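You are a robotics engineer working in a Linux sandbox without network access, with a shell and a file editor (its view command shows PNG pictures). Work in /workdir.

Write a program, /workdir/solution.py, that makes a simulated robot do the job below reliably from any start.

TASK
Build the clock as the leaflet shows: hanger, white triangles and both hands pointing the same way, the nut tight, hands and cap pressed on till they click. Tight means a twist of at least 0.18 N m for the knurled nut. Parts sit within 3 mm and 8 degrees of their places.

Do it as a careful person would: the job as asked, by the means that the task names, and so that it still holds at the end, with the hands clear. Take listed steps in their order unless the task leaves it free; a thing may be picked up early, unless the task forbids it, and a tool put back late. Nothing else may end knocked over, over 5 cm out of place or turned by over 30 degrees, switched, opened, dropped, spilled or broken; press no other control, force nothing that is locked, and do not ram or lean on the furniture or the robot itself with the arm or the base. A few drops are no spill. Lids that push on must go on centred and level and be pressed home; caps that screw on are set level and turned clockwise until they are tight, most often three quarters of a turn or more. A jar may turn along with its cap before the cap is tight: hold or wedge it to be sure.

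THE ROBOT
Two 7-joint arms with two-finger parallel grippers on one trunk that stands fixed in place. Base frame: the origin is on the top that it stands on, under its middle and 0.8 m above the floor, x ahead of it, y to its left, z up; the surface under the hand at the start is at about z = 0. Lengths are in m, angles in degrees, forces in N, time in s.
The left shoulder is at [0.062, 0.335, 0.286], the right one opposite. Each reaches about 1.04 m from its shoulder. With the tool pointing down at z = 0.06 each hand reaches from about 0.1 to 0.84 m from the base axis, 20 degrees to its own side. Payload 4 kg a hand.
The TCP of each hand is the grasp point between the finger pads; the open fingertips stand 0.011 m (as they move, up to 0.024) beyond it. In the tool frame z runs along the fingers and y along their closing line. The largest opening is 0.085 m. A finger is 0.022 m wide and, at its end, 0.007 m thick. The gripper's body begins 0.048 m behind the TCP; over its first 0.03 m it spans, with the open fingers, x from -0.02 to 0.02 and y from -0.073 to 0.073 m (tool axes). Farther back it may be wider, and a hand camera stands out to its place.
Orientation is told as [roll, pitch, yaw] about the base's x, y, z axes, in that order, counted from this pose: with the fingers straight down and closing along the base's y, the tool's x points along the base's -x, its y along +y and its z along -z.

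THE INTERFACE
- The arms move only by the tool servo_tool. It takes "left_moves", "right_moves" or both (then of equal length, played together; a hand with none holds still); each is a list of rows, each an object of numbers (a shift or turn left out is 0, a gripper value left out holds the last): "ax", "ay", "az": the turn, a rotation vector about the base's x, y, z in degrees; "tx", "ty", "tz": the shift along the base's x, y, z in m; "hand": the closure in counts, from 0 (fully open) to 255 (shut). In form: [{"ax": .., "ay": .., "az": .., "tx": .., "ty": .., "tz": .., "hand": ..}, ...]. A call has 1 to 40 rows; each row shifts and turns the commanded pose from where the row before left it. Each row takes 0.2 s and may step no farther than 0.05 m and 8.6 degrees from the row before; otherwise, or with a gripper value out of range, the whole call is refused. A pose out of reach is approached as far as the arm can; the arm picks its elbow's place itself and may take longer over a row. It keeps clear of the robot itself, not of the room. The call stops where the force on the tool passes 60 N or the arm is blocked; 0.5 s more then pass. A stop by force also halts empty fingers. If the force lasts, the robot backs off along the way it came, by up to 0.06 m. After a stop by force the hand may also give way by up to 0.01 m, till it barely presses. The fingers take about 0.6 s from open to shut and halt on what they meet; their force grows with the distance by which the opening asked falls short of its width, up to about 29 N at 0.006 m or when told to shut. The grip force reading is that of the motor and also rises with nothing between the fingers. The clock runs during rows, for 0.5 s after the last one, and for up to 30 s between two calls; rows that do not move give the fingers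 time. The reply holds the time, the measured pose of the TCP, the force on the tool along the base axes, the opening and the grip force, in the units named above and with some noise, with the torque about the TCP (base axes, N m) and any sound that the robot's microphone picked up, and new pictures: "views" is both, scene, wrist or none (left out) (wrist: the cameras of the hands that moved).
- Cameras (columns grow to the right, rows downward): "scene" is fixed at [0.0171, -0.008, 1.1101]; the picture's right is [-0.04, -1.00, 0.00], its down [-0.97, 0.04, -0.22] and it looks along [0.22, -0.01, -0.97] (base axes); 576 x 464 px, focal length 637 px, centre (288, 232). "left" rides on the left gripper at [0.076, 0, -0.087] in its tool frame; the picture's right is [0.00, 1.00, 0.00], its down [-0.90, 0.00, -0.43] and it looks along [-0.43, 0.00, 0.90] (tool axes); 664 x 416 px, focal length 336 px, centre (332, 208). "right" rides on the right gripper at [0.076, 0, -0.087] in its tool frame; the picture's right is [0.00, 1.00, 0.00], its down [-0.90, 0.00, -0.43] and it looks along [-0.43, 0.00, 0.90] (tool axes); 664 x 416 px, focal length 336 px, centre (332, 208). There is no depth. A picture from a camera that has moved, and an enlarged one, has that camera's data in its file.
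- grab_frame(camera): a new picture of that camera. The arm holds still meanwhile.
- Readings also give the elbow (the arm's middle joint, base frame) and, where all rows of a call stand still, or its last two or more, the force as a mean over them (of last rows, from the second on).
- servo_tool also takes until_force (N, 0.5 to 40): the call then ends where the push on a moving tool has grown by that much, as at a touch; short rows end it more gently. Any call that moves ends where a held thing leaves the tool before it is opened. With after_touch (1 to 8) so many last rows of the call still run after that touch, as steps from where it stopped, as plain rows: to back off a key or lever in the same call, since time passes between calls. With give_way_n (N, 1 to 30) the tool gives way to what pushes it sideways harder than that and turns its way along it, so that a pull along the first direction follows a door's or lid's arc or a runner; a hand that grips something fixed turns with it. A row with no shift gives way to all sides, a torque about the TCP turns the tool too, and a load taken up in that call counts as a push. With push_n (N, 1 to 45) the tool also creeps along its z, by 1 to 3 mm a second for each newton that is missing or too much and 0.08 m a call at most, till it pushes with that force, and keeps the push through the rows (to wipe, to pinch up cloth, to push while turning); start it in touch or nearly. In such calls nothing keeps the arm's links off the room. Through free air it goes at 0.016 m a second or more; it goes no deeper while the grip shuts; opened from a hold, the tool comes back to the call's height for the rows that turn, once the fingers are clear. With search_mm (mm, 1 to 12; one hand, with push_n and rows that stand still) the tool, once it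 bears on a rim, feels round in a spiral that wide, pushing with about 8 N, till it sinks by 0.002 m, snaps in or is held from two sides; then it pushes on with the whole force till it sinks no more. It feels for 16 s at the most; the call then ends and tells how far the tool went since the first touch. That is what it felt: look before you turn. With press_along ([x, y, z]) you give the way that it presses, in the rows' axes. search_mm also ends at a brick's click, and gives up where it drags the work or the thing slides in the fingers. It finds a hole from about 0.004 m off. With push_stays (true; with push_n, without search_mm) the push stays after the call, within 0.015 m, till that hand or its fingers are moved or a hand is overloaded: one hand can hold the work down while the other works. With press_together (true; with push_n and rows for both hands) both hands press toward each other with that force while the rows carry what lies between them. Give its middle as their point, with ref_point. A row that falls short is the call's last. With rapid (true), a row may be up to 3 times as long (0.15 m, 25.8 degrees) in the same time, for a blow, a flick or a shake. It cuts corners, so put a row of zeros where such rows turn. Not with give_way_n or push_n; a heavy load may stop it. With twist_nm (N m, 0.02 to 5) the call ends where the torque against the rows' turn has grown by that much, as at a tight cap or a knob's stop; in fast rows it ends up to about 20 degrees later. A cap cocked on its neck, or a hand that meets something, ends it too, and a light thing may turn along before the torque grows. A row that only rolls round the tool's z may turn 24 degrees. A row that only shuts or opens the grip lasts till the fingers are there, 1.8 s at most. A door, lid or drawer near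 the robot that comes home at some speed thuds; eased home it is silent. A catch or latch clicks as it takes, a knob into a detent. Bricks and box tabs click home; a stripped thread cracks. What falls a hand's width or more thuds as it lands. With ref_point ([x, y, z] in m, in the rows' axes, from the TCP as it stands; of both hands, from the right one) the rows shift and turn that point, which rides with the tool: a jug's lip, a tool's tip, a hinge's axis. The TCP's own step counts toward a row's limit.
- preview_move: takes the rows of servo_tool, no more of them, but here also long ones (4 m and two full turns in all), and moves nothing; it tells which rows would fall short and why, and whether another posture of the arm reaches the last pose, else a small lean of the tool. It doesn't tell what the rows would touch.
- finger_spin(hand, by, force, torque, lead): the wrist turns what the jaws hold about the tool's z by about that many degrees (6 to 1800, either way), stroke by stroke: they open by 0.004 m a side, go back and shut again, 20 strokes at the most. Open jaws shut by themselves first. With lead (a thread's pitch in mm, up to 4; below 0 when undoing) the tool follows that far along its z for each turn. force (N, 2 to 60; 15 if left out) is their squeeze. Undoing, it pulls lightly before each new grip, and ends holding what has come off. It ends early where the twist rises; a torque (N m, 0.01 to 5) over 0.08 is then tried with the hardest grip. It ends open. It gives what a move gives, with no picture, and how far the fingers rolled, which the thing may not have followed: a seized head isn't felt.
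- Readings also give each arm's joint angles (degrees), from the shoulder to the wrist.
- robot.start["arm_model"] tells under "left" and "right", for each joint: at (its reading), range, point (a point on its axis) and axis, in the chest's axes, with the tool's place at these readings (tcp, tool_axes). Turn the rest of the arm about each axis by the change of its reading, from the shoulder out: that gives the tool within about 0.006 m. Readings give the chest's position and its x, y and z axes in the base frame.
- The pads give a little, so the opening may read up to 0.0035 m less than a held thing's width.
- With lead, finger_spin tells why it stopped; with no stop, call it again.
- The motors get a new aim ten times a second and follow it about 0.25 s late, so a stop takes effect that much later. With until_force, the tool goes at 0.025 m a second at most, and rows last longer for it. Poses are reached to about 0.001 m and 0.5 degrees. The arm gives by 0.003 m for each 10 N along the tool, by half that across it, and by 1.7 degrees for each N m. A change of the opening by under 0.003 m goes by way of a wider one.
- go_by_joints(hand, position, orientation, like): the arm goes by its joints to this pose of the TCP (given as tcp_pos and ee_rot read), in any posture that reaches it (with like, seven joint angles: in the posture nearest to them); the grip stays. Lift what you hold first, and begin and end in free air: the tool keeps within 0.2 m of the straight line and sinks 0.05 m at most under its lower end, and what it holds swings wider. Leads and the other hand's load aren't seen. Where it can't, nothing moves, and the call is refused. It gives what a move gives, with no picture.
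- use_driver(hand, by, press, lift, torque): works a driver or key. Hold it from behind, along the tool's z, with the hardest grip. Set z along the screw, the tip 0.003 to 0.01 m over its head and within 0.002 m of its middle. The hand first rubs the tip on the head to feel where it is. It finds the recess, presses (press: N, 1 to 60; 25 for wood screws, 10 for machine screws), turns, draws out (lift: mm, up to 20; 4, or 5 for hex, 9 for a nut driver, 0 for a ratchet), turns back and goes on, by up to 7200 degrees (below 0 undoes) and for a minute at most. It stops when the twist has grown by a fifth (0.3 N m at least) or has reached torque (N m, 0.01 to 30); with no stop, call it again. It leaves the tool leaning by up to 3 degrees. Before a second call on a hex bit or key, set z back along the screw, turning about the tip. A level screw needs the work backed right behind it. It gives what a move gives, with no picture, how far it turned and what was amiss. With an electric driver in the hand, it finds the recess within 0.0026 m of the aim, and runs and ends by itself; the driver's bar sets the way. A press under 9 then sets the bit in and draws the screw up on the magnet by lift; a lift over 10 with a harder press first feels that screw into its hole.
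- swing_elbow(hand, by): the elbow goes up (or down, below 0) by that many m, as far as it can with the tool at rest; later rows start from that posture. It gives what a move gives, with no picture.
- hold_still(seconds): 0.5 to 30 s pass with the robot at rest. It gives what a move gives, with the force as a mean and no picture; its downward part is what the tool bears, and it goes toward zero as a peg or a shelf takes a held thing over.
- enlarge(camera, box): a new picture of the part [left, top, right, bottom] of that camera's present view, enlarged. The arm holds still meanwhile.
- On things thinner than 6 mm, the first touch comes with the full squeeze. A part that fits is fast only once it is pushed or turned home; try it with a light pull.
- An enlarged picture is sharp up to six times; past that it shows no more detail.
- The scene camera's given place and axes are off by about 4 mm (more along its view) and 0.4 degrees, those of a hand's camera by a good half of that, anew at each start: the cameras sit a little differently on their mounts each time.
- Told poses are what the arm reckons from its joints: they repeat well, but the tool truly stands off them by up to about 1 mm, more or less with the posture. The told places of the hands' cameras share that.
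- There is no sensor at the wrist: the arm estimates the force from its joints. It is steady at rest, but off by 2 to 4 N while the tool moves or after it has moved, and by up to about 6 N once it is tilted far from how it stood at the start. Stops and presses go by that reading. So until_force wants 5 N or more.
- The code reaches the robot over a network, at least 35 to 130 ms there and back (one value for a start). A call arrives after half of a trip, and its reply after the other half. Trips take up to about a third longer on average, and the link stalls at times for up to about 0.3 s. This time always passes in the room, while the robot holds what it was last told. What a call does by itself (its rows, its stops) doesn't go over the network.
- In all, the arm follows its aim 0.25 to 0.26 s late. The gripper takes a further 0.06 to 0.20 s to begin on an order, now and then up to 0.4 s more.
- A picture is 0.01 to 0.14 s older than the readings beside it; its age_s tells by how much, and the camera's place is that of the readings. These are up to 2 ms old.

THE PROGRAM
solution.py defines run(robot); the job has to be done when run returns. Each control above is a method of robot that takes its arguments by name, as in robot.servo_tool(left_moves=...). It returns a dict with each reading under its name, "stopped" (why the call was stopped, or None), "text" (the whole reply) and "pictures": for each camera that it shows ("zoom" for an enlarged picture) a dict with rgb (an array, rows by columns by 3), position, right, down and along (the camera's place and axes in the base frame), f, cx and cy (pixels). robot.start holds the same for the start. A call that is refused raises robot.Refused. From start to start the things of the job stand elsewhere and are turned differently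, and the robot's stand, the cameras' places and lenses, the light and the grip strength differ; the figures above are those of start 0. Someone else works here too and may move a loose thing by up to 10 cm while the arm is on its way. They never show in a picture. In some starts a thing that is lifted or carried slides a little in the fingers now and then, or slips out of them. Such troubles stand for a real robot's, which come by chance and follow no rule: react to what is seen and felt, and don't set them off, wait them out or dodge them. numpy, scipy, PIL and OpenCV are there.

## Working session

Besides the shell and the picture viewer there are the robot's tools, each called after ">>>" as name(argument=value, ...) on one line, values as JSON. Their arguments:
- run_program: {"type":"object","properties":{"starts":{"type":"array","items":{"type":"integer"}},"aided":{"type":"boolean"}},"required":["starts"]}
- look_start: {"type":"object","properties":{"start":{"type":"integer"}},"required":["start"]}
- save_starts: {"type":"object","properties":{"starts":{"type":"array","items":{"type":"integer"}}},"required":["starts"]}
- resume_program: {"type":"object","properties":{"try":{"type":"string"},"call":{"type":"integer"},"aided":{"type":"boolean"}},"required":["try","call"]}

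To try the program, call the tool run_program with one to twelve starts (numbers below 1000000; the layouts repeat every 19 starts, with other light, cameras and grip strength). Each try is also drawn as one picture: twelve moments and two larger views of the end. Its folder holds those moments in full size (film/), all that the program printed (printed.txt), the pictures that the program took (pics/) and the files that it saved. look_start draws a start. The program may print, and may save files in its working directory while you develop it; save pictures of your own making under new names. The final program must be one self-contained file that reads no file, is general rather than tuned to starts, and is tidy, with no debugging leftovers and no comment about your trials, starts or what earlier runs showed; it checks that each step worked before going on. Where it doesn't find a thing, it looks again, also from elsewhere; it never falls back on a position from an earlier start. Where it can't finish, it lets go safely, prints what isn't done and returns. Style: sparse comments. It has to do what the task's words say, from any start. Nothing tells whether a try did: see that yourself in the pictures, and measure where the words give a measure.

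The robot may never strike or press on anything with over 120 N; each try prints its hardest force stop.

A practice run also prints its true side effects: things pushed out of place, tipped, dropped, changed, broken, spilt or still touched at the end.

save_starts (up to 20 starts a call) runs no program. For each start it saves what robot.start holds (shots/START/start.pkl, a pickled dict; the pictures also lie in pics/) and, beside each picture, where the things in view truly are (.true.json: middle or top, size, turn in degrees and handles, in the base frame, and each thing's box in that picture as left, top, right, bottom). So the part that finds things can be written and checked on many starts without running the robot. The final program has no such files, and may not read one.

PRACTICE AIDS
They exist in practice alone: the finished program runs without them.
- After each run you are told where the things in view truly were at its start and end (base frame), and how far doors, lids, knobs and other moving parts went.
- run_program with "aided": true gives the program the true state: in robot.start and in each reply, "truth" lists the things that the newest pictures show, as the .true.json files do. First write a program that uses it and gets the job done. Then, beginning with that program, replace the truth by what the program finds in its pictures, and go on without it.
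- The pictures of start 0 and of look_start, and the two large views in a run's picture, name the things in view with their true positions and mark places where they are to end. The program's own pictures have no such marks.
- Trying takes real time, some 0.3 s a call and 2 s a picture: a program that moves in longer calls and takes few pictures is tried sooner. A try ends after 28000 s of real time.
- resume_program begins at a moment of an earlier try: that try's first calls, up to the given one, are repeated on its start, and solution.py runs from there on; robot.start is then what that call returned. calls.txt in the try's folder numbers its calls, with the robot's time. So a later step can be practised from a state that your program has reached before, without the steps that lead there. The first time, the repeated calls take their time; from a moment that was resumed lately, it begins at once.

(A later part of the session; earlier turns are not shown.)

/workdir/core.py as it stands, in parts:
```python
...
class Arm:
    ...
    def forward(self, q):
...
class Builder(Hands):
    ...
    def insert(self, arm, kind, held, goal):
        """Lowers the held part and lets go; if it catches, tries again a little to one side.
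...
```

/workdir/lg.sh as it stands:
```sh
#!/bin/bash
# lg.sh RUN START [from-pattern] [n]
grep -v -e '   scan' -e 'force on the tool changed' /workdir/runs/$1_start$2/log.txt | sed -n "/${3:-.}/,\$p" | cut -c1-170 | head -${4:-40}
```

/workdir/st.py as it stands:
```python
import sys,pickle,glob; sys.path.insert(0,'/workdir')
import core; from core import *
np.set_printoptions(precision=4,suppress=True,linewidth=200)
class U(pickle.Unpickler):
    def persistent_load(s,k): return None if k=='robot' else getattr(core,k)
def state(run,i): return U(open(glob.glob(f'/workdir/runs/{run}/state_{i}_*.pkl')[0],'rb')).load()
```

>>> run_program(starts=[114,115,116,117,118,120,121,122,123,125,127,128])

```text
start 114: the program ran to its end; ended at 790 s after 401 calls; force stops 0; side effects: none; picture: runs/031_start114/film.png
truly, at the start (base frame, m): clock hanger middle [0.453, -0.145, 0.018], turned 0.0 degrees; rubber washer middle [0.217, -0.03, 0.019], turned -90.0 degrees; poured clock face middle [0.4, 0.09, 0.062], turned -90.0 degrees; steel washer middle [0.217, -0.095, 0.018], turned -90.0 degrees; hour stud middle [0.306, -0.312, 0.017], turned -80.0 degrees; hour stud middle [0.145, -0.177, 0.008], turned -132.0 degrees; hour stud middle [0.258, -0.191, 0.017], turned -126.0 degrees; hour stud middle [0.184, -0.3, 0.017], turned -132.0 degrees; knurled nut middle [0.309, 0.148, 0.014], turned 6.0 degrees; minute hand middle [0.234, 0.272, 0.005], turned 96.0 degrees; clock leaflet middle [0.595, -0.05, 0.133], turned -90.0 degrees; cup of yellow paint middle [0.435, -0.475, 0.024], turned -160.0 degrees; cup of purple paint middle [0.345, -0.48, 0.024], turned -159.0 degrees; mixing cup middle [0.485, -0.585, 0.043], turned -90.0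 degrees; jar of black paint middle [0.757, -0.018, 0.048], turned -68.0 degrees; blower switch middle [0.49, 0.296, 0.043], slid to 0.0 (shut 0.0, open 0.009)
truly, at the end (base frame, m): clock hanger middle [0.358, -0.11, 0.054], turned -92.0 degrees; rubber washer middle [0.335, -0.109, 0.057], turned -93.0 degrees; poured clock face middle [0.335, -0.109, 0.062], turned -94.0 degrees; steel washer middle [0.336, -0.11, 0.066], turned -54.0 degrees; hour stud middle [0.329, -0.197, 0.067], turned -66.0 degrees; hour stud middle [0.145, -0.177, 0.008], turned -132.0 degrees; hour stud middle [0.393, -0.114, 0.067], turned -88.0 degrees; hour stud middle [0.184, -0.3, 0.017], turned -132.0 degrees; knurled nut middle [0.335, -0.11, 0.071], turned -98.0 degrees; hour hand middle [0.09, 0.015, 0.005], turned -121.0 degrees; minute hand middle [0.234, 0.272, 0.005], turned 96.0 degrees; centre cap middle [0.114, -0.266, 0.006], turned 102.0 degrees; wet coaster middle [0.285, 0.535, 0.063], turned 70.0 degrees; cup of black paint middle [0.235, -0.495, 0.043], turned -90.0 degrees; yoghurt pot middle [0.285, 0.535, 0.03], turned 30.0 degrees; wet coaster middle [0.295, 0.405, 0.063], turned 110.0 degrees
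truly, parts that move: blower switch slides from 0 (shut) to 9 (open) mm: 0 at the start, 0 to 0 on the way, 0 at the end
FAILED stud 3 Failed('the stud could not be picked up')

start 115: the program ran to its end; ended at 1214 s after 735 calls; force stops 0; side effects: ck stud0 on the floor; picture: runs/031_start115/film.png
truly, at the start (base frame, m): clock hanger middle [0.453, -0.195, 0.018], turned 0.0 degrees; rubber washer middle [0.217, -0.08, 0.019], turned -90.0 degrees; poured clock face middle [0.4, 0.04, 0.062], turned -90.0 degrees; steel washer middle [0.217, -0.145, 0.018], turned -90.0 degrees; hour stud middle [0.154, -0.167, 0.008], turned 69.0 degrees; hour stud middle [0.239, -0.325, 0.017], turned 40.0 degrees; hour stud middle [0.286, -0.041, 0.017], turned -112.0 degrees; hour stud middle [0.434, -0.11, 0.017], turned -91.0 degrees; knurled nut middle [0.268, -0.255, 0.014], turned 81.0 degrees; hour hand middle [0.092, 0.123, 0.005], turned -7.0 degrees; minute hand middle [0.249, 0.093, 0.014], turned -1.0 degrees; centre cap middle [0.338, -0.29, 0.015], turned 29.0 degrees; clock leaflet middle [0.595, -0.1, 0.133], turned -90.0 degrees; cup of magenta paint middle [0.416, -0.422, 0.024], turned -90.0 degrees; cup of white paint middle [0.328, -0.436, 0.024], turned -50.0 degrees; cup of yellow paint middle [0.435, -0.525, 0.024], turned -160.0 degrees
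truly, at the end (base frame, m): poured clock face middle [0.336, -0.16, 0.062], turned -95.0 degrees; hour stud middle [0.329, -0.218, 0.073], turned -84.0 degrees; hour stud middle [0.277, -0.155, 0.067], turned -114.0 degrees; hour stud middle [0.393, -0.165, 0.067], turned -72.0 degrees; knurled nut middle [0.335, -0.16, 0.071], turned 155.0 degrees; hour hand middle [0.35, -0.161, 0.082], turned -92.0 degrees; minute hand middle [0.361, -0.156, 0.093], turned -81.0 degrees; centre cap middle [0.335, -0.16, 0.103], turned 57.0 degrees; wet coaster middle [0.285, 0.485, 0.063], turned 70.0 degrees; cup of black paint middle [0.235, -0.545, 0.043], turned -90.0 degrees; yoghurt pot middle [0.285, 0.485, 0.03], turned 30.0 degrees; spare paint cup middle [0.256, -0.439, 0.024], turned -90.0 degrees; wet coaster middle [0.295, 0.355, 0.063], turned 110.0 degrees; cup of purple paint middle [0.345, -0.53, 0.024], turned -159.0 degrees; cup of white paint middle [0.328, -0.436, 0.024], turned -50.0 degrees; yoghurt pot middle [0.295, 0.355, 0.03], turned 30.0 degrees
truly, parts that move: blower switch slides from 0 (shut) to 9 (open) mm: 0 at the start, 0 to 0 on the way, 0 at the end
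FAILED last check Failed('the stud is nowhere to be seen')

start 116: the program ran to its end; ended at 914 s after 413 calls; force stops 0; side effects: none; picture: runs/031_start116/film.png
truly, at the start (base frame, m): clock hanger middle [0.403, -0.095, 0.018], turned 0.0 degrees; rubber washer middle [0.167, 0.02, 0.019], turned -90.0 degrees; poured clock face middle [0.35, 0.14, 0.062], turned -90.0 degrees; steel washer middle [0.167, -0.045, 0.018], turned -90.0 degrees; hour stud middle [0.12, -0.199, 0.008], turned 105.0 degrees; hour stud middle [0.136, -0.269, 0.017], turned -8.0 degrees; hour stud middle [0.34, -0.182, 0.017], turned 150.0 degrees; hour stud middle [0.238, -0.239, 0.017], turned 30.0 degrees; knurled nut middle [0.404, -0.177, 0.014], turned 178.0 degrees; hour hand middle [0.122, -0.115, 0.008], turned 176.0 degrees; minute hand middle [0.383, -0.015, 0.014], turned -56.0 degrees; centre cap middle [0.248, 0.113, 0.015], turned -10.0 degrees; mixing cup middle [0.435, -0.535, 0.043], turned -90.0 degrees; kitchen roll middle [0.685, -0.6, 0.115], turned -90.0 degrees; sponge middle [0.524, -0.439, 0.016]; stick pot middle [0.65, -0.44, 0.049], turned -90.0 degrees
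truly, at the end (base frame, m): clock hanger middle [0.306, -0.061, 0.054], turned -91.0 degrees; rubber washer middle [0.284, -0.061, 0.057], turned -107.0 degrees; poured clock face middle [0.283, -0.061, 0.062], turned -91.0 degrees; steel washer middle [0.284, -0.061, 0.066], turned -66.0 degrees; hour stud middle [0.226, -0.06, 0.067], turned 134.0 degrees; hour stud middle [0.135, -0.269, 0.017], turned -8.0 degrees; hour stud middle [0.341, -0.062, 0.067], turned -162.0 degrees; hour stud middle [0.282, -0.149, 0.067], turned 56.0 degrees; knurled nut middle [0.284, -0.06, 0.071], turned -84.0 degrees; hour hand middle [0.121, -0.115, 0.008], turned 178.0 degrees; minute hand middle [0.205, 0.118, 0.014], turned -49.0 degrees; centre cap middle [0.248, 0.112, 0.015], turned -10.0 degrees; wet coaster middle [0.235, 0.585, 0.063], turned 70.0 degrees; wet coaster middle [0.245, 0.455, 0.063], turned 110.0 degrees; yoghurt pot middle [0.235, 0.585, 0.03], turned 30.0 degrees; cup of black paint middle [0.185, -0.445, 0.043], turned -90.0 degrees
truly, parts that move: blower switch slides from 0 (shut) to 9 (open) mm: 0 at the start, 0 to 0 on the way, 0 at the end
FAILED stud 4 Failed('the stud could not be picked up')

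start 117: the program ran to its end; ended at 1676 s after 710 calls; force stops 0; side effects: none; picture: runs/031_start117/film.png
truly, at the start (base frame, m): clock hanger middle [0.453, -0.095, 0.018], turned 0.0 degrees; rubber washer middle [0.217, 0.02, 0.019], turned -90.0 degrees; poured clock face middle [0.4, 0.14, 0.062], turned -90.0 degrees; steel washer middle [0.217, -0.045, 0.018], turned -90.0 degrees; hour stud middle [0.197, -0.146, 0.017], turned 158.0 degrees; hour stud middle [0.208, -0.086, 0.017], turned 41.0 degrees; hour stud middle [0.372, -0.148, 0.017], turned -54.0 degrees; hour stud middle [0.426, 0.006, 0.017], turned 11.0 degrees; knurled nut middle [0.458, -0.273, 0.012], turned 94.0 degrees; hour hand middle [0.288, 0.14, 0.014], turned -66.0 degrees; minute hand middle [0.185, 0.168, 0.014], turned 106.0 degrees; cup of magenta paint middle [0.416, -0.322, 0.024], turned -90.0 degrees; cup of yellow paint middle [0.435, -0.425, 0.024], turned -160.0 degrees; cup of white paint middle [0.328, -0.336, 0.024], turned -50.0 degrees; clock movement middle [0.335, -0.06, 0.07], turned -90.0 degrees; cup of purple paint middle [0.345, -0.43, 0.024], turned -159.0 degrees
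truly, at the end (base frame, m): poured clock face middle [0.336, -0.061, 0.062], turned -102.0 degrees; steel washer middle [0.335, -0.061, 0.066], turned -46.0 degrees; hour stud middle [0.317, -0.147, 0.067], turned 160.0 degrees; hour stud middle [0.28, -0.049, 0.067], turned 53.0 degrees; hour stud middle [0.354, 0.025, 0.067], turned -60.0 degrees; hour stud middle [0.392, -0.073, 0.067], turned 9.0 degrees; knurled nut middle [0.335, -0.06, 0.071], turned 64.0 degrees; hour hand middle [0.351, -0.06, 0.082], turned -90.0 degrees; minute hand middle [0.362, -0.061, 0.093], turned -91.0 degrees; centre cap middle [0.336, -0.061, 0.105], turned -124.0 degrees; cup of black paint middle [0.235, -0.445, 0.043], turned -90.0 degrees; kitchen scale tare button middle [0.204, -0.675, 0.019], slid to -0.0 (shut 0.0, open 0.002); kitchen scale middle [0.29, -0.62, 0.009], turned -90.0 degrees; cup of purple paint middle [0.345, -0.43, 0.024], turned -159.0 degrees; spare paint cup middle [0.256, -0.339, 0.024], turned -90.0 degrees; cup of white paint middle [0.328, -0.336, 0.024], turned -50.0 degrees
truly, parts that move: blower switch slides from 0 (shut) to 9 (open) mm: 0 at the start, 0 to 0 on the way, 0 at the end; kitchen scale tare button slides from 0 (shut) to 2 (open) mm: -0 at the start, -0 to -0 on the way, -0 at the end
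all done 1668.3 3644

start 118: the program ran to its end; ended at 683 s after 314 calls; force stops 0; side effects: none; picture: runs/031_start118/film.png
truly, at the start (base frame, m): clock hanger middle [0.403, -0.045, 0.018], turned 0.0 degrees; rubber washer middle [0.167, 0.07, 0.019], turned -90.0 degrees; poured clock face middle [0.35, 0.19, 0.062], turned -90.0 degrees; steel washer middle [0.167, 0.005, 0.018], turned -90.0 degrees; hour stud middle [0.293, 0.091, 0.017], turned 54.0 degrees; hour stud middle [0.346, -0.12, 0.017], turned 125.0 degrees; hour stud middle [0.252, -0.135, 0.017], turned -53.0 degrees; hour hand middle [0.143, 0.35, 0.005], turned 1.0 degrees; centre cap middle [0.163, -0.051, 0.015], turned -146.0 degrees; blower switch middle [0.44, 0.396, 0.043], slid to 0.0 (shut 0.0, open 0.009); jar lid middle [0.686, 0.395, 0.092], turned -74.0 degrees; clock movement middle [0.285, -0.01, 0.07], turned -90.0 degrees; clock leaflet middle [0.545, 0.05, 0.133], turned -90.0 degrees; mini blower middle [0.412, 0.445, 0.024], turned -90.0 degrees; jar lid middle [0.71, 0.312, 0.092], turned -101.0 degrees; clock kit board middle [0.285, 0.04, 0.03], turned -90.0 degrees
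truly, at the end (base frame, m): clock hanger middle [0.307, -0.011, 0.054], turned -90.0 degrees; rubber washer middle [0.285, -0.011, 0.057], turned -89.0 degrees; poured clock face middle [0.285, -0.011, 0.062], turned -89.0 degrees; steel washer middle [0.284, -0.011, 0.066], turned -46.0 degrees; hour stud middle [0.293, 0.091, 0.017], turned 54.0 degrees; hour stud middle [0.346, -0.12, 0.017], turned 125.0 degrees; hour stud middle [0.252, -0.135, 0.017], turned -53.0 degrees; knurled nut middle [0.285, -0.011, 0.077], turned -134.0 degrees; hour hand middle [0.143, 0.35, 0.005], turned 1.0 degrees; minute hand middle [0.154, 0.227, 0.014], turned -134.0 degrees; centre cap middle [0.163, -0.051, 0.015], turned -146.0 degrees; wet coaster middle [0.245, 0.505, 0.063], turned 110.0 degrees; wet coaster middle [0.235, 0.635, 0.063], turned 70.0 degrees; yoghurt pot middle [0.245, 0.505, 0.03], turned 30.0 degrees; yoghurt pot middle [0.235, 0.635, 0.03], turned 30.0 degrees; kitchen scale tare button middle [0.154, -0.625, 0.019], slid to -0.0 (shut 0.0, open 0.002)
truly, parts that move: blower switch slides from 0 (shut) to 9 (open) mm: 0 at the start, 0 to 0 on the way, 0 at the end; kitchen scale tare button slides from 0 (shut) to 2 (open) mm: -0 at the start, -0 to -0 on the way, -0 at the end
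FAILED tightening the nut Failed('no hand can hold the face')

start 120: the program ran to its end; ended at 294 s after 188 calls; force stops 0; side effects: none; picture: runs/031_start120/film.png
truly, at the start (base frame, m): clock hanger middle [0.453, -0.045, 0.018], turned 0.0 degrees; rubber washer middle [0.217, 0.07, 0.019], turned -90.0 degrees; poured clock face middle [0.4, 0.19, 0.062], turned -90.0 degrees; steel washer middle [0.217, 0.005, 0.018], turned -90.0 degrees; hour stud middle [0.474, -0.141, 0.017], turned -20.0 degrees; hour stud middle [0.351, -0.126, 0.017], turned 14.0 degrees; hour stud middle [0.269, 0.13, 0.017], turned 97.0 degrees; hour stud middle [0.351, 0.086, 0.017], turned -78.0 degrees; knurled nut middle [0.182, -0.11, 0.014], turned 151.0 degrees; hour hand middle [0.129, -0.055, 0.005], turned 99.0 degrees; minute hand middle [0.146, 0.201, 0.005], turned -125.0 degrees; centre cap middle [0.377, -0.213, 0.015], turned -4.0 degrees; blower switch middle [0.49, 0.395, 0.043], slid to 0.0 (shut 0.0, open 0.009); clock leaflet middle [0.595, 0.05, 0.133], turned -90.0 degrees; mini blower middle [0.463, 0.444, 0.024], turned -90.0 degrees; jar lid middle [0.76, 0.312, 0.092], turned -101.0 degrees
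truly, at the end (base frame, m): clock hanger middle [0.316, -0.051, 0.055], turned 89.0 degrees; rubber washer middle [0.217, 0.07, 0.019], turned -90.0 degrees; poured clock face middle [0.4, 0.19, 0.062], turned -90.0 degrees; steel washer middle [0.217, 0.005, 0.018], turned -90.0 degrees; hour stud middle [0.351, -0.126, 0.017], turned 14.0 degrees; hour stud middle [0.269, 0.13, 0.017], turned 97.0 degrees; hour stud middle [0.351, 0.086, 0.017], turned -78.0 degrees; knurled nut middle [0.182, -0.11, 0.014], turned 151.0 degrees; hour hand middle [0.129, -0.055, 0.005], turned 99.0 degrees; minute hand middle [0.146, 0.201, 0.005], turned -125.0 degrees; wet coaster middle [0.295, 0.505, 0.063], turned 110.0 degrees; wet coaster middle [0.285, 0.635, 0.063], turned 70.0 degrees; yoghurt pot middle [0.295, 0.505, 0.03], turned 30.0 degrees; kitchen scale tare button middle [0.204, -0.625, 0.019], slid to -0.0 (shut 0.0, open 0.002); yoghurt pot middle [0.285, 0.635, 0.03], turned 30.0 degrees; cup of black paint middle [0.235, -0.395, 0.043], turned -90.0 degrees
truly, parts that move: blower switch slides from 0 (shut) to 9 (open) mm: 0 at the start, 0 to 0 on the way, 0 at the end; kitchen scale tare button slides from 0 (shut) to 2 (open) mm: -0 at the start, -0 to -0 on the way, -0 at the end
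FAILED hanger Failed('the hanger lies where no hand can take it')

start 121: the program ran to its end; ended at 995 s after 544 calls; force stops 0; side effects: none; picture: runs/031_start121/film.png
truly, at the start (base frame, m): clock hanger middle [0.453, 0.005, 0.018], turned 0.0 degrees; rubber washer middle [0.217, 0.12, 0.019], turned -90.0 degrees; poured clock face middle [0.4, 0.24, 0.062], turned -90.0 degrees; steel washer middle [0.217, 0.055, 0.018], turned -90.0 degrees; hour stud middle [0.136, -0.102, 0.008], turned 156.0 degrees; hour stud middle [0.19, 0.176, 0.017], turned -84.0 degrees; hour stud middle [0.26, 0.033, 0.017], turned 45.0 degrees; hour stud middle [0.339, 0.111, 0.017], turned -175.0 degrees; knurled nut middle [0.265, 0.104, 0.014], turned -146.0 degrees; minute hand middle [0.101, -0.007, 0.005], turned 131.0 degrees; centre cap middle [0.183, 0.044, 0.015], turned -109.0 degrees; clock movement middle [0.335, 0.04, 0.07], turned -90.0 degrees; blower switch middle [0.49, 0.446, 0.043], slid to 0.0 (shut 0.0, open 0.009); clock leaflet middle [0.595, 0.1, 0.133], turned -90.0 degrees; cup of magenta paint middle [0.416, -0.222, 0.024], turned -90.0 degrees; cup of white paint middle [0.328, -0.236, 0.024], turned -50.0 degrees
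truly, at the end (base frame, m): poured clock face middle [0.336, 0.039, 0.062], turned -92.0 degrees; hour stud middle [0.332, -0.05, 0.067], turned -180.0 degrees; hour stud middle [0.34, 0.127, 0.067], turned -102.0 degrees; hour stud middle [0.393, 0.036, 0.067], turned 40.0 degrees; hour stud middle [0.278, 0.041, 0.067], turned -179.0 degrees; knurled nut middle [0.336, 0.039, 0.071], turned 156.0 degrees; hour hand middle [0.351, 0.039, 0.082], turned -90.0 degrees; minute hand middle [0.362, 0.039, 0.093], turned -90.0 degrees; centre cap middle [0.336, 0.039, 0.103], turned -79.0 degrees; wet coaster middle [0.295, 0.555, 0.063], turned 110.0 degrees; kitchen scale tare button middle [0.204, -0.575, 0.019], slid to -0.0 (shut 0.0, open 0.002); wet coaster middle [0.285, 0.685, 0.063], turned 70.0 degrees; yoghurt pot middle [0.295, 0.555, 0.03], turned 30.0 degrees; kitchen scale middle [0.29, -0.52, 0.009], turned -90.0 degrees; cup of black paint middle [0.235, -0.345, 0.043], turned -90.0 degrees; mini blower middle [0.462, 0.495, 0.024], turned -90.0 degrees
truly, parts that move: blower switch slides from 0 (shut) to 9 (open) mm: 0 at the start, 0 to 0 on the way, 0 at the end; kitchen scale tare button slides from 0 (shut) to 2 (open) mm: -0 at the start, -0 to -0 on the way, -0 at the end
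all done 988.3 1801

start 122: the program ran to its end; ended at 1162 s after 549 calls; force stops 0; side effects: none; picture: runs/031_start122/film.png
truly, at the start (base frame, m): clock hanger middle [0.453, -0.195, 0.018], turned 0.0 degrees; rubber washer middle [0.217, -0.08, 0.019], turned -90.0 degrees; poured clock face middle [0.4, 0.04, 0.062], turned -90.0 degrees; steel washer middle [0.217, -0.145, 0.018], turned -90.0 degrees; hour stud middle [0.182, -0.126, 0.017], turned -59.0 degrees; hour stud middle [0.419, -0.192, 0.017], turned 69.0 degrees; hour stud middle [0.407, -0.265, 0.017], turned -36.0 degrees; hour stud middle [0.315, -0.014, 0.017], turned -170.0 degrees; knurled nut middle [0.269, -0.025, 0.014], turned -76.0 degrees; hour hand middle [0.108, 0.098, 0.005], turned 59.0 degrees; minute hand middle [0.181, 0.02, 0.015], turned -143.0 degrees; centre cap middle [0.27, -0.193, 0.015], turned -7.0 degrees; cup of magenta paint middle [0.416, -0.422, 0.024], turned -90.0 degrees; cup of yellow paint middle [0.435, -0.525, 0.024], turned -160.0 degrees; cup of white paint middle [0.328, -0.436, 0.024], turned -50.0 degrees; cup of purple paint middle [0.345, -0.53, 0.024], turned -159.0 degrees
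truly, at the end (base frame, m): clock hanger middle [0.358, -0.16, 0.054], turned -92.0 degrees; rubber washer middle [0.335, -0.159, 0.057], turned -88.0 degrees; poured clock face middle [0.336, -0.159, 0.062], turned -96.0 degrees; steel washer middle [0.336, -0.16, 0.066], turned -81.0 degrees; hour stud middle [0.326, -0.247, 0.067], turned -20.0 degrees; hour stud middle [0.346, -0.071, 0.067], turned 94.0 degrees; hour stud middle [0.393, -0.165, 0.067], turned -14.0 degrees; hour stud middle [0.278, -0.153, 0.067], turned -163.0 degrees; knurled nut middle [0.335, -0.16, 0.071], turned -114.0 degrees; hour hand middle [0.35, -0.16, 0.082], turned -90.0 degrees; minute hand middle [0.361, -0.16, 0.093], turned -90.0 degrees; centre cap middle [0.335, -0.16, 0.105], turned 28.0 degrees; wet coaster middle [0.285, 0.485, 0.063], turned 70.0 degrees; cup of black paint middle [0.235, -0.545, 0.043], turned -90.0 degrees; yoghurt pot middle [0.285, 0.485, 0.03], turned 30.0 degrees; spare paint cup middle [0.256, -0.439, 0.024], turned -90.0 degrees
truly, parts that move: blower switch slides from 0 (shut) to 9 (open) mm: 0 at the start, 0 to 0 on the way, 0 at the end
all done 1153.8 2433

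start 123: the program ran to its end; ended at 806 s after 480 calls; force stops 0; side effects: none; picture: runs/031_start123/film.png
truly, at the start (base frame, m): clock hanger middle [0.403, -0.145, 0.018], turned 0.0 degrees; rubber washer middle [0.167, -0.03, 0.019], turned -90.0 degrees; poured clock face middle [0.35, 0.09, 0.062], turned -90.0 degrees; steel washer middle [0.167, -0.095, 0.018], turned -90.0 degrees; hour stud middle [0.271, 0.0, 0.017], turned 36.0 degrees; hour stud middle [0.351, -0.095, 0.017], turned -133.0 degrees; hour stud middle [0.093, -0.254, 0.008], turned 45.0 degrees; hour stud middle [0.21, -0.15, 0.017], turned 140.0 degrees; knurled nut middle [0.262, 0.127, 0.014], turned 48.0 degrees; hour hand middle [0.139, 0.189, 0.014], turned -45.0 degrees; minute hand middle [0.06, -0.093, 0.005], turned -179.0 degrees; centre cap middle [0.38, -0.031, 0.015], turned -62.0 degrees; clock leaflet middle [0.545, -0.05, 0.133], turned -90.0 degrees; cup of yellow paint middle [0.385, -0.475, 0.024], turned -160.0 degrees; mixing cup middle [0.435, -0.585, 0.043], turned -90.0 degrees; cup of magenta paint middle [0.366, -0.372, 0.024], turned -90.0 degrees
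truly, at the end (base frame, m): poured clock face middle [0.285, -0.109, 0.062], turned -88.0 degrees; hour stud middle [0.204, 0.03, 0.017], turned 46.0 degrees; hour stud middle [0.093, -0.254, 0.008], turned 45.0 degrees; knurled nut middle [0.262, 0.127, 0.014], turned 48.0 degrees; hour hand middle [0.139, 0.189, 0.014], turned -45.0 degrees; wet coaster middle [0.235, 0.535, 0.063], turned 70.0 degrees; cup of black paint middle [0.185, -0.495, 0.043], turned -90.0 degrees; yoghurt pot middle [0.235, 0.535, 0.03], turned 30.0 degrees; wet coaster middle [0.245, 0.405, 0.063], turned 110.0 degrees; cup of purple paint middle [0.295, -0.48, 0.024], turned -159.0 degrees; yoghurt pot middle [0.245, 0.405, 0.03], turned 30.0 degrees; kitchen scale middle [0.24, -0.67, 0.009], turned -90.0 degrees; spare paint cup middle [0.206, -0.389, 0.024], turned -90.0 degrees; kitchen scale tare button middle [0.154, -0.725, 0.019], slid to -0.0 (shut 0.0, open 0.002); cup of white paint middle [0.278, -0.386, 0.024], turned -50.0 degrees; cup of yellow paint middle [0.385, -0.475, 0.024], turned -160.0 degrees
truly, parts that move: blower switch slides from 0 (shut) to 9 (open) mm: 0 at the start, 0 to 0 on the way, 0 at the end; kitchen scale tare button slides from 0 (shut) to 2 (open) mm: -0 at the start, -0 to -0 on the way, -0 at the end
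FAILED steel washer Failed('the steel washer lies where no hand can take it')

start 125: the program ran to its end; ended at 618 s after 434 calls; force stops 0; side effects: none; picture: runs/031_start125/film.png
truly, at the start (base frame, m): clock hanger middle [0.453, -0.195, 0.018], turned 0.0 degrees; rubber washer middle [0.217, -0.08, 0.019], turned -90.0 degrees; poured clock face middle [0.4, 0.04, 0.062], turned -90.0 degrees; steel washer middle [0.217, -0.145, 0.018], turned -90.0 degrees; hour stud middle [0.352, -0.083, 0.017], turned 100.0 degrees; hour stud middle [0.2, -0.401, 0.008], turned -171.0 degrees; hour stud middle [0.166, -0.158, 0.008], turned -131.0 degrees; hour stud middle [0.38, -0.362, 0.017], turned 137.0 degrees; knurled nut middle [0.451, -0.321, 0.014], turned -48.0 degrees; hour hand middle [0.304, -0.044, 0.014], turned 93.0 degrees; minute hand middle [0.106, -0.118, 0.005], turned 101.0 degrees; centre cap middle [0.416, -0.151, 0.015], turned -15.0 degrees; clock leaflet middle [0.595, -0.1, 0.133], turned -90.0 degrees; cup of magenta paint middle [0.416, -0.422, 0.024], turned -90.0 degrees; cup of yellow paint middle [0.435, -0.525, 0.024], turned -160.0 degrees; cup of white paint middle [0.328, -0.436, 0.024], turned -50.0 degrees
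truly, at the end (base frame, m): poured clock face middle [0.335, -0.159, 0.062], turned -89.0 degrees; steel washer middle [0.334, -0.159, 0.066], turned -67.0 degrees; hour stud middle [0.255, 0.021, 0.017], turned 108.0 degrees; hour stud middle [0.2, -0.401, 0.008], turned -171.0 degrees; hour stud middle [0.166, -0.158, 0.008], turned -131.0 degrees; hour stud middle [0.38, -0.362, 0.017], turned 137.0 degrees; knurled nut middle [0.334, -0.159, 0.077], turned 127.0 degrees; hour hand middle [0.238, 0.08, 0.014], turned 91.0 degrees; minute hand middle [0.106, -0.118, 0.005], turned 101.0 degrees; wet coaster middle [0.285, 0.485, 0.063], turned 70.0 degrees; cup of black paint middle [0.235, -0.545, 0.043], turned -90.0 degrees; yoghurt pot middle [0.285, 0.485, 0.03], turned 30.0 degrees; spare paint cup middle [0.256, -0.439, 0.024], turned -90.0 degrees; wet coaster middle [0.295, 0.355, 0.063], turned 110.0 degrees; cup of purple paint middle [0.345, -0.53, 0.024], turned -159.0 degrees; cup of white paint middle [0.328, -0.436, 0.024], turned -50.0 degrees
truly, parts that move: blower switch slides from 0 (shut) to 9 (open) mm: 0 at the start, 0 to 0 on the way, 0 at the end
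FAILED knurled nut Failed('the knurled nut lies where no hand can take it')

start 127: the program ran to its end; ended at 328 s after 239 calls; force stops 0; side effects: none; picture: runs/031_start127/film.png
truly, at the start (base frame, m): clock hanger middle [0.403, -0.045, 0.018], turned 0.0 degrees; rubber washer middle [0.167, 0.07, 0.019], turned -90.0 degrees; poured clock face middle [0.35, 0.19, 0.062], turned -90.0 degrees; steel washer middle [0.167, 0.005, 0.018], turned -90.0 degrees; hour stud middle [0.267, -0.128, 0.017], turned -136.0 degrees; hour stud middle [0.349, 0.029, 0.017], turned 80.0 degrees; hour stud middle [0.404, -0.128, 0.017], turned 167.0 degrees; knurled nut middle [0.081, -0.036, 0.005], turned -29.0 degrees; hour hand middle [0.298, 0.373, 0.005], turned 103.0 degrees; minute hand middle [0.22, 0.089, 0.014], turned 166.0 degrees; centre cap middle [0.08, 0.096, 0.006], turned 72.0 degrees; blower switch middle [0.44, 0.395, 0.043], slid to 0.0 (shut 0.0, open 0.009); mini blower middle [0.413, 0.444, 0.024], turned -90.0 degrees; clock leaflet middle [0.545, 0.05, 0.133], turned -90.0 degrees; wet coaster middle [0.245, 0.505, 0.063], turned 110.0 degrees; yoghurt pot middle [0.245, 0.505, 0.03], turned 30.0 degrees
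truly, at the end (base frame, m): clock hanger middle [0.19, 0.203, 0.01], turned -96.0 degrees; rubber washer middle [0.167, 0.07, 0.019], turned -90.0 degrees; poured clock face middle [0.35, 0.19, 0.062], turned -90.0 degrees; steel washer middle [0.167, 0.005, 0.018], turned -90.0 degrees; hour stud middle [0.267, -0.128, 0.017], turned -136.0 degrees; hour stud middle [0.349, 0.029, 0.017], turned 80.0 degrees; hour stud middle [0.081, 0.011, 0.008], turned 116.0 degrees; hour stud middle [0.404, -0.128, 0.017], turned 167.0 degrees; knurled nut middle [0.081, -0.036, 0.005], turned -29.0 degrees; hour hand middle [0.298, 0.373, 0.005], turned 103.0 degrees; minute hand middle [0.22, 0.089, 0.014], turned 166.0 degrees; centre cap middle [0.08, 0.096, 0.006], turned 72.0 degrees; wet coaster middle [0.245, 0.505, 0.063], turned 110.0 degrees; wet coaster middle [0.235, 0.635, 0.063], turned 70.0 degrees; yoghurt pot middle [0.245, 0.505, 0.03], turned 30.0 degrees; yoghurt pot middle [0.235, 0.635, 0.03], turned 30.0 degrees
truly, parts that move: blower switch slides from 0 (shut) to 9 (open) mm: 0 at the start, 0 to 0 on the way, 0 at the end
FAILED hanger Failed('the hanger could not be picked up')

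start 128: the program ran to its end; ended at 1214 s after 714 calls; force stops 0; side effects: none; picture: runs/031_start128/film.png
truly, at the start (base frame, m): clock hanger middle [0.453, -0.095, 0.018], turned 0.0 degrees; rubber washer middle [0.217, 0.02, 0.019], turned -90.0 degrees; poured clock face middle [0.4, 0.14, 0.062], turned -90.0 degrees; steel washer middle [0.217, -0.045, 0.018], turned -90.0 degrees; hour stud middle [0.334, -0.152, 0.017], turned -170.0 degrees; hour stud middle [0.418, -0.07, 0.017], turned -121.0 degrees; hour stud middle [0.366, -0.178, 0.017], turned 165.0 degrees; hour stud middle [0.262, -0.122, 0.017], turned 115.0 degrees; knurled nut middle [0.019, 0.079, 0.005], turned -146.0 degrees; hour hand middle [0.257, 0.312, 0.005], turned 137.0 degrees; minute hand middle [0.201, 0.145, 0.014], turned -133.0 degrees; centre cap middle [0.146, -0.066, 0.006], turned -143.0 degrees; clock movement middle [0.335, -0.06, 0.07], turned -90.0 degrees; clock leaflet middle [0.595, 0.0, 0.133], turned -90.0 degrees; blower switch middle [0.49, 0.345, 0.043], slid to 0.0 (shut 0.0, open 0.009); cup of magenta paint middle [0.416, -0.322, 0.024], turned -90.0 degrees
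truly, at the end (base frame, m): clock hanger middle [0.357, -0.061, 0.054], turned -93.0 degrees; rubber washer middle [0.335, -0.06, 0.057], turned 114.0 degrees; poured clock face middle [0.336, -0.061, 0.062], turned -93.0 degrees; steel washer middle [0.335, -0.061, 0.066], turned -52.0 degrees; hour stud middle [0.286, -0.078, 0.016], turned -11.0 degrees; hour stud middle [0.314, -0.147, 0.072], turned 86.0 degrees; hour stud middle [0.393, -0.064, 0.067], turned -165.0 degrees; hour stud middle [0.355, 0.025, 0.072], turned 92.0 degrees; knurled nut middle [0.335, -0.06, 0.071], turned -46.0 degrees; hour hand middle [0.35, -0.061, 0.082], turned -91.0 degrees; minute hand middle [0.36, -0.053, 0.093], turned -73.0 degrees; centre cap middle [0.335, -0.06, 0.103], turned 156.0 degrees; wet coaster middle [0.285, 0.585, 0.063], turned 70.0 degrees; wet coaster middle [0.295, 0.455, 0.063], turned 110.0 degrees; cup of black paint middle [0.235, -0.445, 0.043], turned -90.0 degrees; yoghurt pot middle [0.285, 0.585, 0.03], turned 30.0 degrees
truly, parts that move: blower switch slides from 0 (shut) to 9 (open) mm: 0 at the start, 0 to 0 on the way, 0 at the end
all done 1207.9 2202
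```

```bash
cd /workdir
./lg.sh 031 114 'DONE stud 2' 30 | cut -c1-150; echo; ./lg.sh 031 116 'DONE stud 3' 22 | cut -c1-150
```

```text
DONE stud 2 640.6 1336 cpu 39
  grasp stud left cost 11.2 direct False slant 60 yaw 0 open 0.027 p [ 0.1317 -0.1777  0.0225]
   follow []
   OOR ['left hand out of reach, approached as far as the arm can: row 1 (row 1: the arm would meet the other arm; short by 0.038 m and 0.0 degrees)']
   refused it found no way there; nothing moved
  shun
  grasp stud left cost 11.6 direct False slant 45 yaw -160 open 0.027 p [ 0.1363 -0.1804  0.0257]
   follow []
   OOR ['left hand out of reach, approached as far as the arm can: row 1 (row 1: the arm would meet the other arm; short by 0.038 m and 0.0 degrees)']
   refused it found no way there; nothing moved
  shun
  grasp stud left cost 11.6 direct False slant 45 yaw 170 open 0.027 p [ 0.136  -0.1763  0.0257]
   follow []
   OOR ['left hand out of reach, approached as far as the arm can: row 1 (row 1: the arm would meet the other arm; short by 0.038 m and 0.0 degrees)']
   refused it found no way there; nothing moved
  shun
  grasp stud left cost 11.9 direct False slant 45 yaw -170 open 0.027 p [ 0.1516 -0.1763  0.0257]
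   follow []
   OOR ['left hand out of reach, approached as far as the arm can: row 1 (row 1: the arm would meet the other arm; short by 0.038 m and 0.0 degrees)']
   spot stud [ 0.1448 -0.1771  0.016 ] s0.87 t180
  grasp stud left cost 11.3 direct False slant 45 yaw -170 open 0.027 p [ 0.1526 -0.1758  0.0257]
   spot stud [ 0.1463 -0.1767 -0.    ] s0.48 t0
  grasp stud left cost 11.3 direct False slant 45 yaw -170 open 0.027 p [ 0.1526 -0.1758  0.0257]
   spot stud [ 0.1451 -0.1769  0.016 ] s0.88 t180
  grasp stud left cost 11.4 direct False slant 45 yaw -170 open 0.027 p [ 0.153  -0.1756  0.0257]
   spot stud [ 0.1462 -0.1768 -0.    ] s0.47 t0
  grasp stud left cost 11.4 direct False slant 45 yaw -170 open 0.027 p [ 0.153  -0.1756  0.0257]
   spot stud [ 0.1448 -0.1772  0.016 ] s0.88 t180
  grasp stud left cost 11.3 direct False slant 45 yaw -170 open 0.027 p [ 0.1526 -0.1758  0.0257]
   spot stud [ 0.1465 -0.1768 -0.    ] s0.45 t0

DONE stud 3 853.8 1967 cpu 80
  grasp stud left cost 0.4 direct True slant 0 yaw 20 open 0.027 p [ 0.1357 -0.269   0.0404]
   follow []
   OOR ['left hand out of reach, approached as far as the arm can: row 1 (row 1: the arm would meet the other arm; short by 0.024 m and 0.0 degrees)']
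   refused it found no way there; nothing moved
  shun
  grasp stud left cost 0.4 direct True slant 0 yaw 50 open 0.027 p [ 0.1357 -0.269   0.0404]
   follow []
   OOR ['left hand out of reach, approached as far as the arm can: row 1 (row 1: the arm would meet the other arm; short by 0.033 m and 0.0 degrees)']
   refused it found no way there; nothing moved
  shun
  grasp stud left cost 0.4 direct True slant 0 yaw -10 open 0.027 p [ 0.1357 -0.269   0.0404]
   follow []
   OOR ['left hand out of reach, approached as far as the arm can: row 1 (row 1: the arm would meet the other arm; short by 0.033 m and 0.0 degrees)']
   refused it found no way there; nothing moved
  shun
  grasp stud left cost 0.5 direct True slant 0 yaw -40 open 0.027 p [ 0.1357 -0.269   0.0404]
   follow []
   OOR ['left hand out of reach, approached as far as the arm can: row 1 (row 1: the arm would meet the other arm; short by 0.033 m and 0.0 degrees)']
   refused it found no way there; nothing moved
  shun
  grasp stud left cost 0.5 direct True slant 0 yaw -70 open 0.027 p [ 0.1357 -0.269   0.0404]
```

```bash
cd /workdir; ls runs/031_start116; grep -n "" runs/031_start116/calls.txt | sed -n '365,385p' | cut -c1-200; python - <<'EOF'
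import sys,glob; sys.path.insert(0,'/workdir')
from st import *
for run in sorted(glob.glob('/workdir/runs/031_*')):
    b=state(run.split('/')[-1],1); print(run[-3:], b.arms[0].shoulder, b.arms[1].shoulder, b.arms[0].lengths, b.bench.frame.p)
print(b.arms[0].range)
b=state('031_start116',11)
for a in b.arms: print(a.name,a.q,a.p,a.forward(a.q)[2])
EOF
```

```text
calls.txt
dbg
film
film.png
log.txt
pics
printed.txt
solution.py
state_10_820.4.pkl
state_11_853.8.pkl
state_1_102.5.pkl
state_2_142.2.pkl
state_3_178.3.pkl
state_4_212.0.pkl
state_5_277.6.pkl
state_6_320.4.pkl
state_7_383.1.pkl
state_8_722.7.pkl
state_9_756.3.pkl
365:365 860.0 s servo_tool
366:366 861.0 s servo_tool
367:367 861.7 s servo_tool
368:368 862.8 s servo_tool
369:369 863.7 s servo_tool
370:370 864.5 s servo_tool
371:371 865.5 s servo_tool
372:372 866.4 s servo_tool
373:373 867.2 s servo_tool
374:374 868.2 s servo_tool
375:375 869.2 s servo_tool
376:376 869.9 s servo_tool
377:377 870.9 s servo_tool
378:378 871.9 s servo_tool
379:379 872.7 s servo_tool
380:380 873.6 s servo_tool
381:381 874.7 s servo_tool
382:382 875.4 s servo_tool
383:383 876.3 s servo_tool
384:384 877.3 s servo_tool
385:385 878.1 s servo_tool
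114 [0.0599 0.3301 0.2859] [ 0.0599 -0.3299  0.2859] [0.4208 0.3143 0.3095] [ 0.3346 -0.11    0.    ]
115 [0.0602 0.3299 0.2858] [ 0.0602 -0.3301  0.2858] [0.4209 0.3143 0.3095] [ 0.3345 -0.16    0.    ]
116 [0.0599 0.33   0.2857] [ 0.0599 -0.33    0.2857] [0.4208 0.3145 0.3095] [ 0.2849 -0.0601  0.    ]
117 [0.0599 0.33   0.2858] [ 0.0599 -0.33    0.2858] [0.4208 0.3144 0.3095] [ 0.3349 -0.0601  0.    ]
118 [0.0599 0.3302 0.2859] [ 0.0599 -0.3298  0.2859] [0.4207 0.3144 0.3095] [ 0.2846 -0.01    0.    ]
120 [0.0601 0.33   0.2858] [ 0.0601 -0.33    0.2858] [0.4207 0.3144 0.3095] [ 0.3347 -0.01    0.    ]
121 [0.06   0.33   0.2858] [ 0.06   -0.33    0.2858] [0.4208 0.3143 0.3095] [0.3354 0.0392 0.    ]
122 [0.06   0.33   0.2857] [ 0.06   -0.33    0.2857] [0.4208 0.3143 0.3095] [ 0.3346 -0.1597  0.    ]
123 [0.0601 0.3299 0.2857] [ 0.0601 -0.3301  0.2857] [0.4207 0.3144 0.3095] [ 0.2838 -0.1094  0.    ]
125 [0.0599 0.3302 0.2859] [ 0.0599 -0.3298  0.2859] [0.4208 0.3144 0.3095] [ 0.3354 -0.1593  0.    ]
127 [0.0601 0.33   0.2858] [ 0.0601 -0.33    0.2858] [0.4208 0.3143 0.3095] [ 0.285  -0.0101  0.    ]
128 [0.0599 0.33   0.2858] [ 0.0599 -0.33    0.2858] [0.4208 0.3143 0.3095] [ 0.3343 -0.0601  0.    ]
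[[-175.  175.]
 [-126.  126.]
 [-175.  175.]
 [   2.  145.]
 [-175.  175.]
 [-117.  117.]
 [-175.  175.]]
left [  48.2   29.1  -24.2  104.2   15.2   50.2 -109. ] [ 0.2365 -0.0539  0.1441] [[ 0.0599  0.33    0.1574]
 [ 0.0639  0.3335  0.2857]
 [ 0.1368  0.2616  0.4695]
 [ 0.1992  0.1832  0.6547]
 [ 0.2223  0.0242  0.5216]
 [ 0.2369 -0.0555  0.4533]
 [ 0.2368 -0.0545  0.2858]]
right [  3.7 -14.9  49.1 108.6  11.2  81.4  72.9] [ 0.1906 -0.5502  0.3387] [[ 0.0599 -0.33    0.1574]
 [ 0.0602 -0.3354  0.2857]
 [ 0.0067 -0.3452  0.489 ]
 [-0.0429 -0.3442  0.6936]
 [ 0.1129 -0.4796  0.6638]
 [ 0.1899 -0.5506  0.6481]
 [ 0.1904 -0.5503  0.4807]]
```

View /workdir/runs/031_start116/film.png

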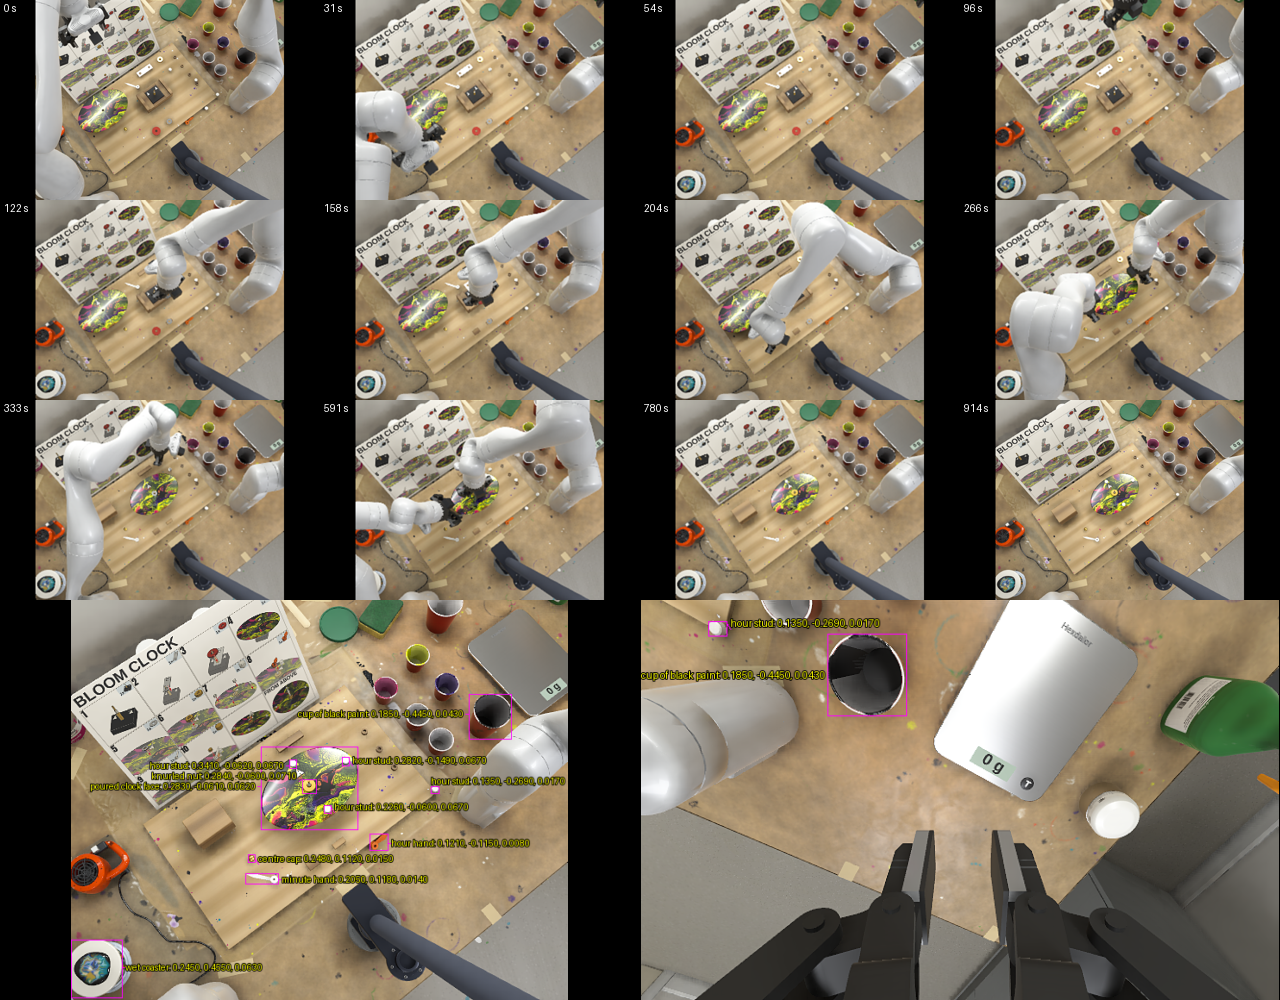

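```bash
cd /workdir; ./lg.sh 031 120 'DONE finding' 45 | cut -c1-150; echo; ./lg.sh 031 127 'DONE finding' 34 | cut -c1-150
```

```text
DONE finding the parts 89.1 140 cpu 8
  grasp hanger right cost 0.7 direct True slant 0 yaw 90 open 0.037 p [ 0.4527 -0.0641  0.0385]
   spot hanger [ 0.4541 -0.0686  0.017 ] s0.93 t0
  grasp hanger right cost 0.7 direct True slant 0 yaw 90 open 0.037 p [ 0.4541 -0.0646  0.0385]
   spot hanger [ 0.4541 -0.0688  0.017 ] s0.88 t0
   gripped gap 0.0241 force 28.0 at [-0.0003  0.0001 -0.0003]
   hand hanger was [-4.1 -0.  21.2] now [-3.9  0.  21.2] steady z21.6 s0.88 free z21.6 s0.88 turn 0.1 gap 0.0241
   hand hanger was [-3.9  0.  21.2] now [-1.7 -0.5 23. ] steady z21.1 s0.33 free z23.0 s0.72 turn 36.7! gap 0.0241
   shaft [-0.21 -0.07 -0.  ] yaw -0.14 s0.57
   hand hanger was [-1.7 -0.5 23. ] now [-1.6 -0.4 22.7] steady z24.0 s0.75 free z25.7 s0.89 turn 3.6! gap 0.0241
  seated hanger off [ 0.1  0.1 -0. ] yaw -7.8 tilt 0.0 [0.09 0.12 0.11 0.11 0.1 ]
   tamp 0.0014 short -1.6 F [1.2 0.  0.2]
  seated hanger off [-0.9  0.  12. ] yaw -0.1 tilt 0.0 [0.1  0.1  0.13 0.2  0.18]
  grasp hanger left cost 4.2 direct True slant 22 yaw -3 open 0.037 p [ 0.3045 -0.053   0.0883]
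   spot hanger [ 0.3043 -0.0535  0.0688] s0.54 t19
  grasp hanger left cost 3.3 direct True slant 16 yaw 5 open 0.037 p [ 0.308  -0.0473  0.0888]
   spot hanger [ 0.2938 -0.0473  0.066 ] s0.67 t13
  grasp hanger left cost 2.4 direct True slant 12 yaw -3 open 0.037 p [ 0.302  -0.0481  0.0863]
   spot hanger [ 0.2991 -0.0502  0.0614] s0.54 t15
  grasp hanger left cost 2.2 direct True slant 10 yaw -0 open 0.037 p [ 0.302  -0.0467  0.0828]
   spot hanger [ 0.2938 -0.0501  0.0575] s0.78 t20
  grasp hanger left cost 13.6 direct True slant 16 yaw 0 open 0.031 p [ 0.2961 -0.0436  0.0813]
   spot hanger [ 0.2918 -0.0512  0.0529] s0.65 t5
Traceback (most recent call last):
  File "solution.py", line 2049, in run
    try: step()
         ~~~~^^
  File "solution.py", line 1455, in <lambda>
    ('hanger', lambda: self.stack(HANGER)),
                       ~~~~~~~~~~^^^^^^^^
  File "solution.py", line 1554, in stack
    self.install(kind, self.bench.seat(SEATS[kind]), sight)
    ~~~~~~~~~~~~^^^^^^^^^^^^^^^^^^^^^^^^^^^^^^^^^^^^^^^^^^^
  File "solution.py", line 1574, in install
    arm, held = self.fetch(kind, goal)
                ~~~~~~~~~~^^^^^^^^^^^^
  File "solution.py", line 1430, in fetch
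    if taken := self.pick(part, goal):
                ~~~~~~~~~^^^^^^^^^^^^
  File "solution.py", line 1312, in pick
    return self.make_room(part)
           ~~~~~~~~~~~~~~^^^^^^
  File "solution.py", line 1380, in make_room
    raise Failed(f'the {part.kind.name} lies where no hand can take it')
<run_path>.Failed: the hanger lies where no hand can take it

DONE finding the parts 85.0 127 cpu 6
  grasp hanger right cost 0.7 direct True slant 0 yaw 90 open 0.037 p [ 0.4031 -0.0639  0.0385]
   spot hanger [ 0.4033 -0.0675  0.017 ] s0.95 t0
  grasp hanger right cost 0.6 direct True slant 0 yaw 90 open 0.037 p [ 0.4033 -0.0635  0.0385]
   spot hanger [ 0.4033 -0.0678  0.017 ] s0.97 t0
   gripped gap 0.024 force 38.8 at [ 0.0004  0.0002 -0.0007]
   hand hanger was [-4.2 -0.  20.8] now [-4.5 -0.3 20.8] steady z21.0 s0.86 free z21.0 s0.86 turn 0.4 gap 0.024
   hand hanger was [-4.5 -0.3 20.8] now [-4.5 -0.3 20.8] steady z20.4 s0.31 free z22.5 s0.43 turn 16.4! gap 0.024
   shaft [0.01 0.12 0.01] yaw 0.20 s0.77
   hand hanger was [-4.5 -0.3 20.8] now [ 0.7 -0.3 23.1] steady z20.6 s0.29 free z23.1 s0.51 turn 22.1! gap 0.024
   hand hanger was [ 0.7 -0.3 23.1] now [-0.6 -0.3 22.6] steady z23.0 s0.34 free z24.3 s0.60 turn 33.6! gap 0.024
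   hand hanger was [-0.6 -0.3 22.6] now [-5.2 -0.2 29.8] steady z23.0 s0.50 free z30.0 s0.88 turn 6.0! gap 0.024
   hand hanger was [-5.2 -0.2 29.8] now [-5.  -0.2 29.6] steady z29.9 s0.87 free z31.3 s0.95 turn 1.4 gap 0.024
  set down hanger [0.1647 0.1901 0.0095] tilt 2 short -0.0007
  grasp hanger right cost 1.4 direct True slant 2 yaw -1 open 0.037 p [0.1689 0.1894 0.0339]
   spot hanger [0.1655 0.1907 0.009 ] s0.91 t0
  grasp hanger right cost 1.1 direct True slant 0 yaw -1 open 0.037 p [0.1695 0.1907 0.0334]
   spot hanger [0.1655 0.1909 0.009 ] s0.89 t0
   gripped gap 0.0168 force 0.1 at [-0.0004  0.0007  0.0011]
  grasp hanger right cost 1.1 direct True slant 0 yaw -1 open 0.037 p [0.1695 0.1908 0.0334]
   spot hanger [0.1655 0.192  0.009 ] s0.91 t0
  grasp hanger right cost 1.1 direct True slant 0 yaw -2 open 0.037 p [0.1695 0.1919 0.0334]
   spot hanger [0.1657 0.1921 0.009 ] s0.89 t0
   gripped gap 0.0168 force 0.0 at [0.0005 0.001  0.0013]
  grasp hanger right cost 1.1 direct True slant 0 yaw -2 open 0.037 p [0.1697 0.192  0.0334]
   spot hanger [0.1659 0.1933 0.009 ] s0.92 t0
  grasp hanger right cost 1.1 direct True slant 0 yaw -2 open 0.037 p [0.1699 0.1932 0.0334]
   spot hanger [0.1658 0.1935 0.009 ] s0.90 t0
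   gripped gap 0.0164 force 0.0 at [0.0004 0.0011 0.0011]
  grasp hanger right cost 1.1 direct True slant 0 yaw -2 open 0.037 p [0.1698 0.1934 0.0334]
   spot hanger [0.1662 0.1948 0.009 ] s0.91 t0
  grasp hanger right cost 1.1 direct True slant 0 yaw -3 open 0.037 p [0.1702 0.1946 0.0335]
   spot hanger [0.166  0.1951 0.009 ] s0.88 t0
   gripped gap 0.0164 force 0.0 at [0.0004 0.0012 0.0012]
```

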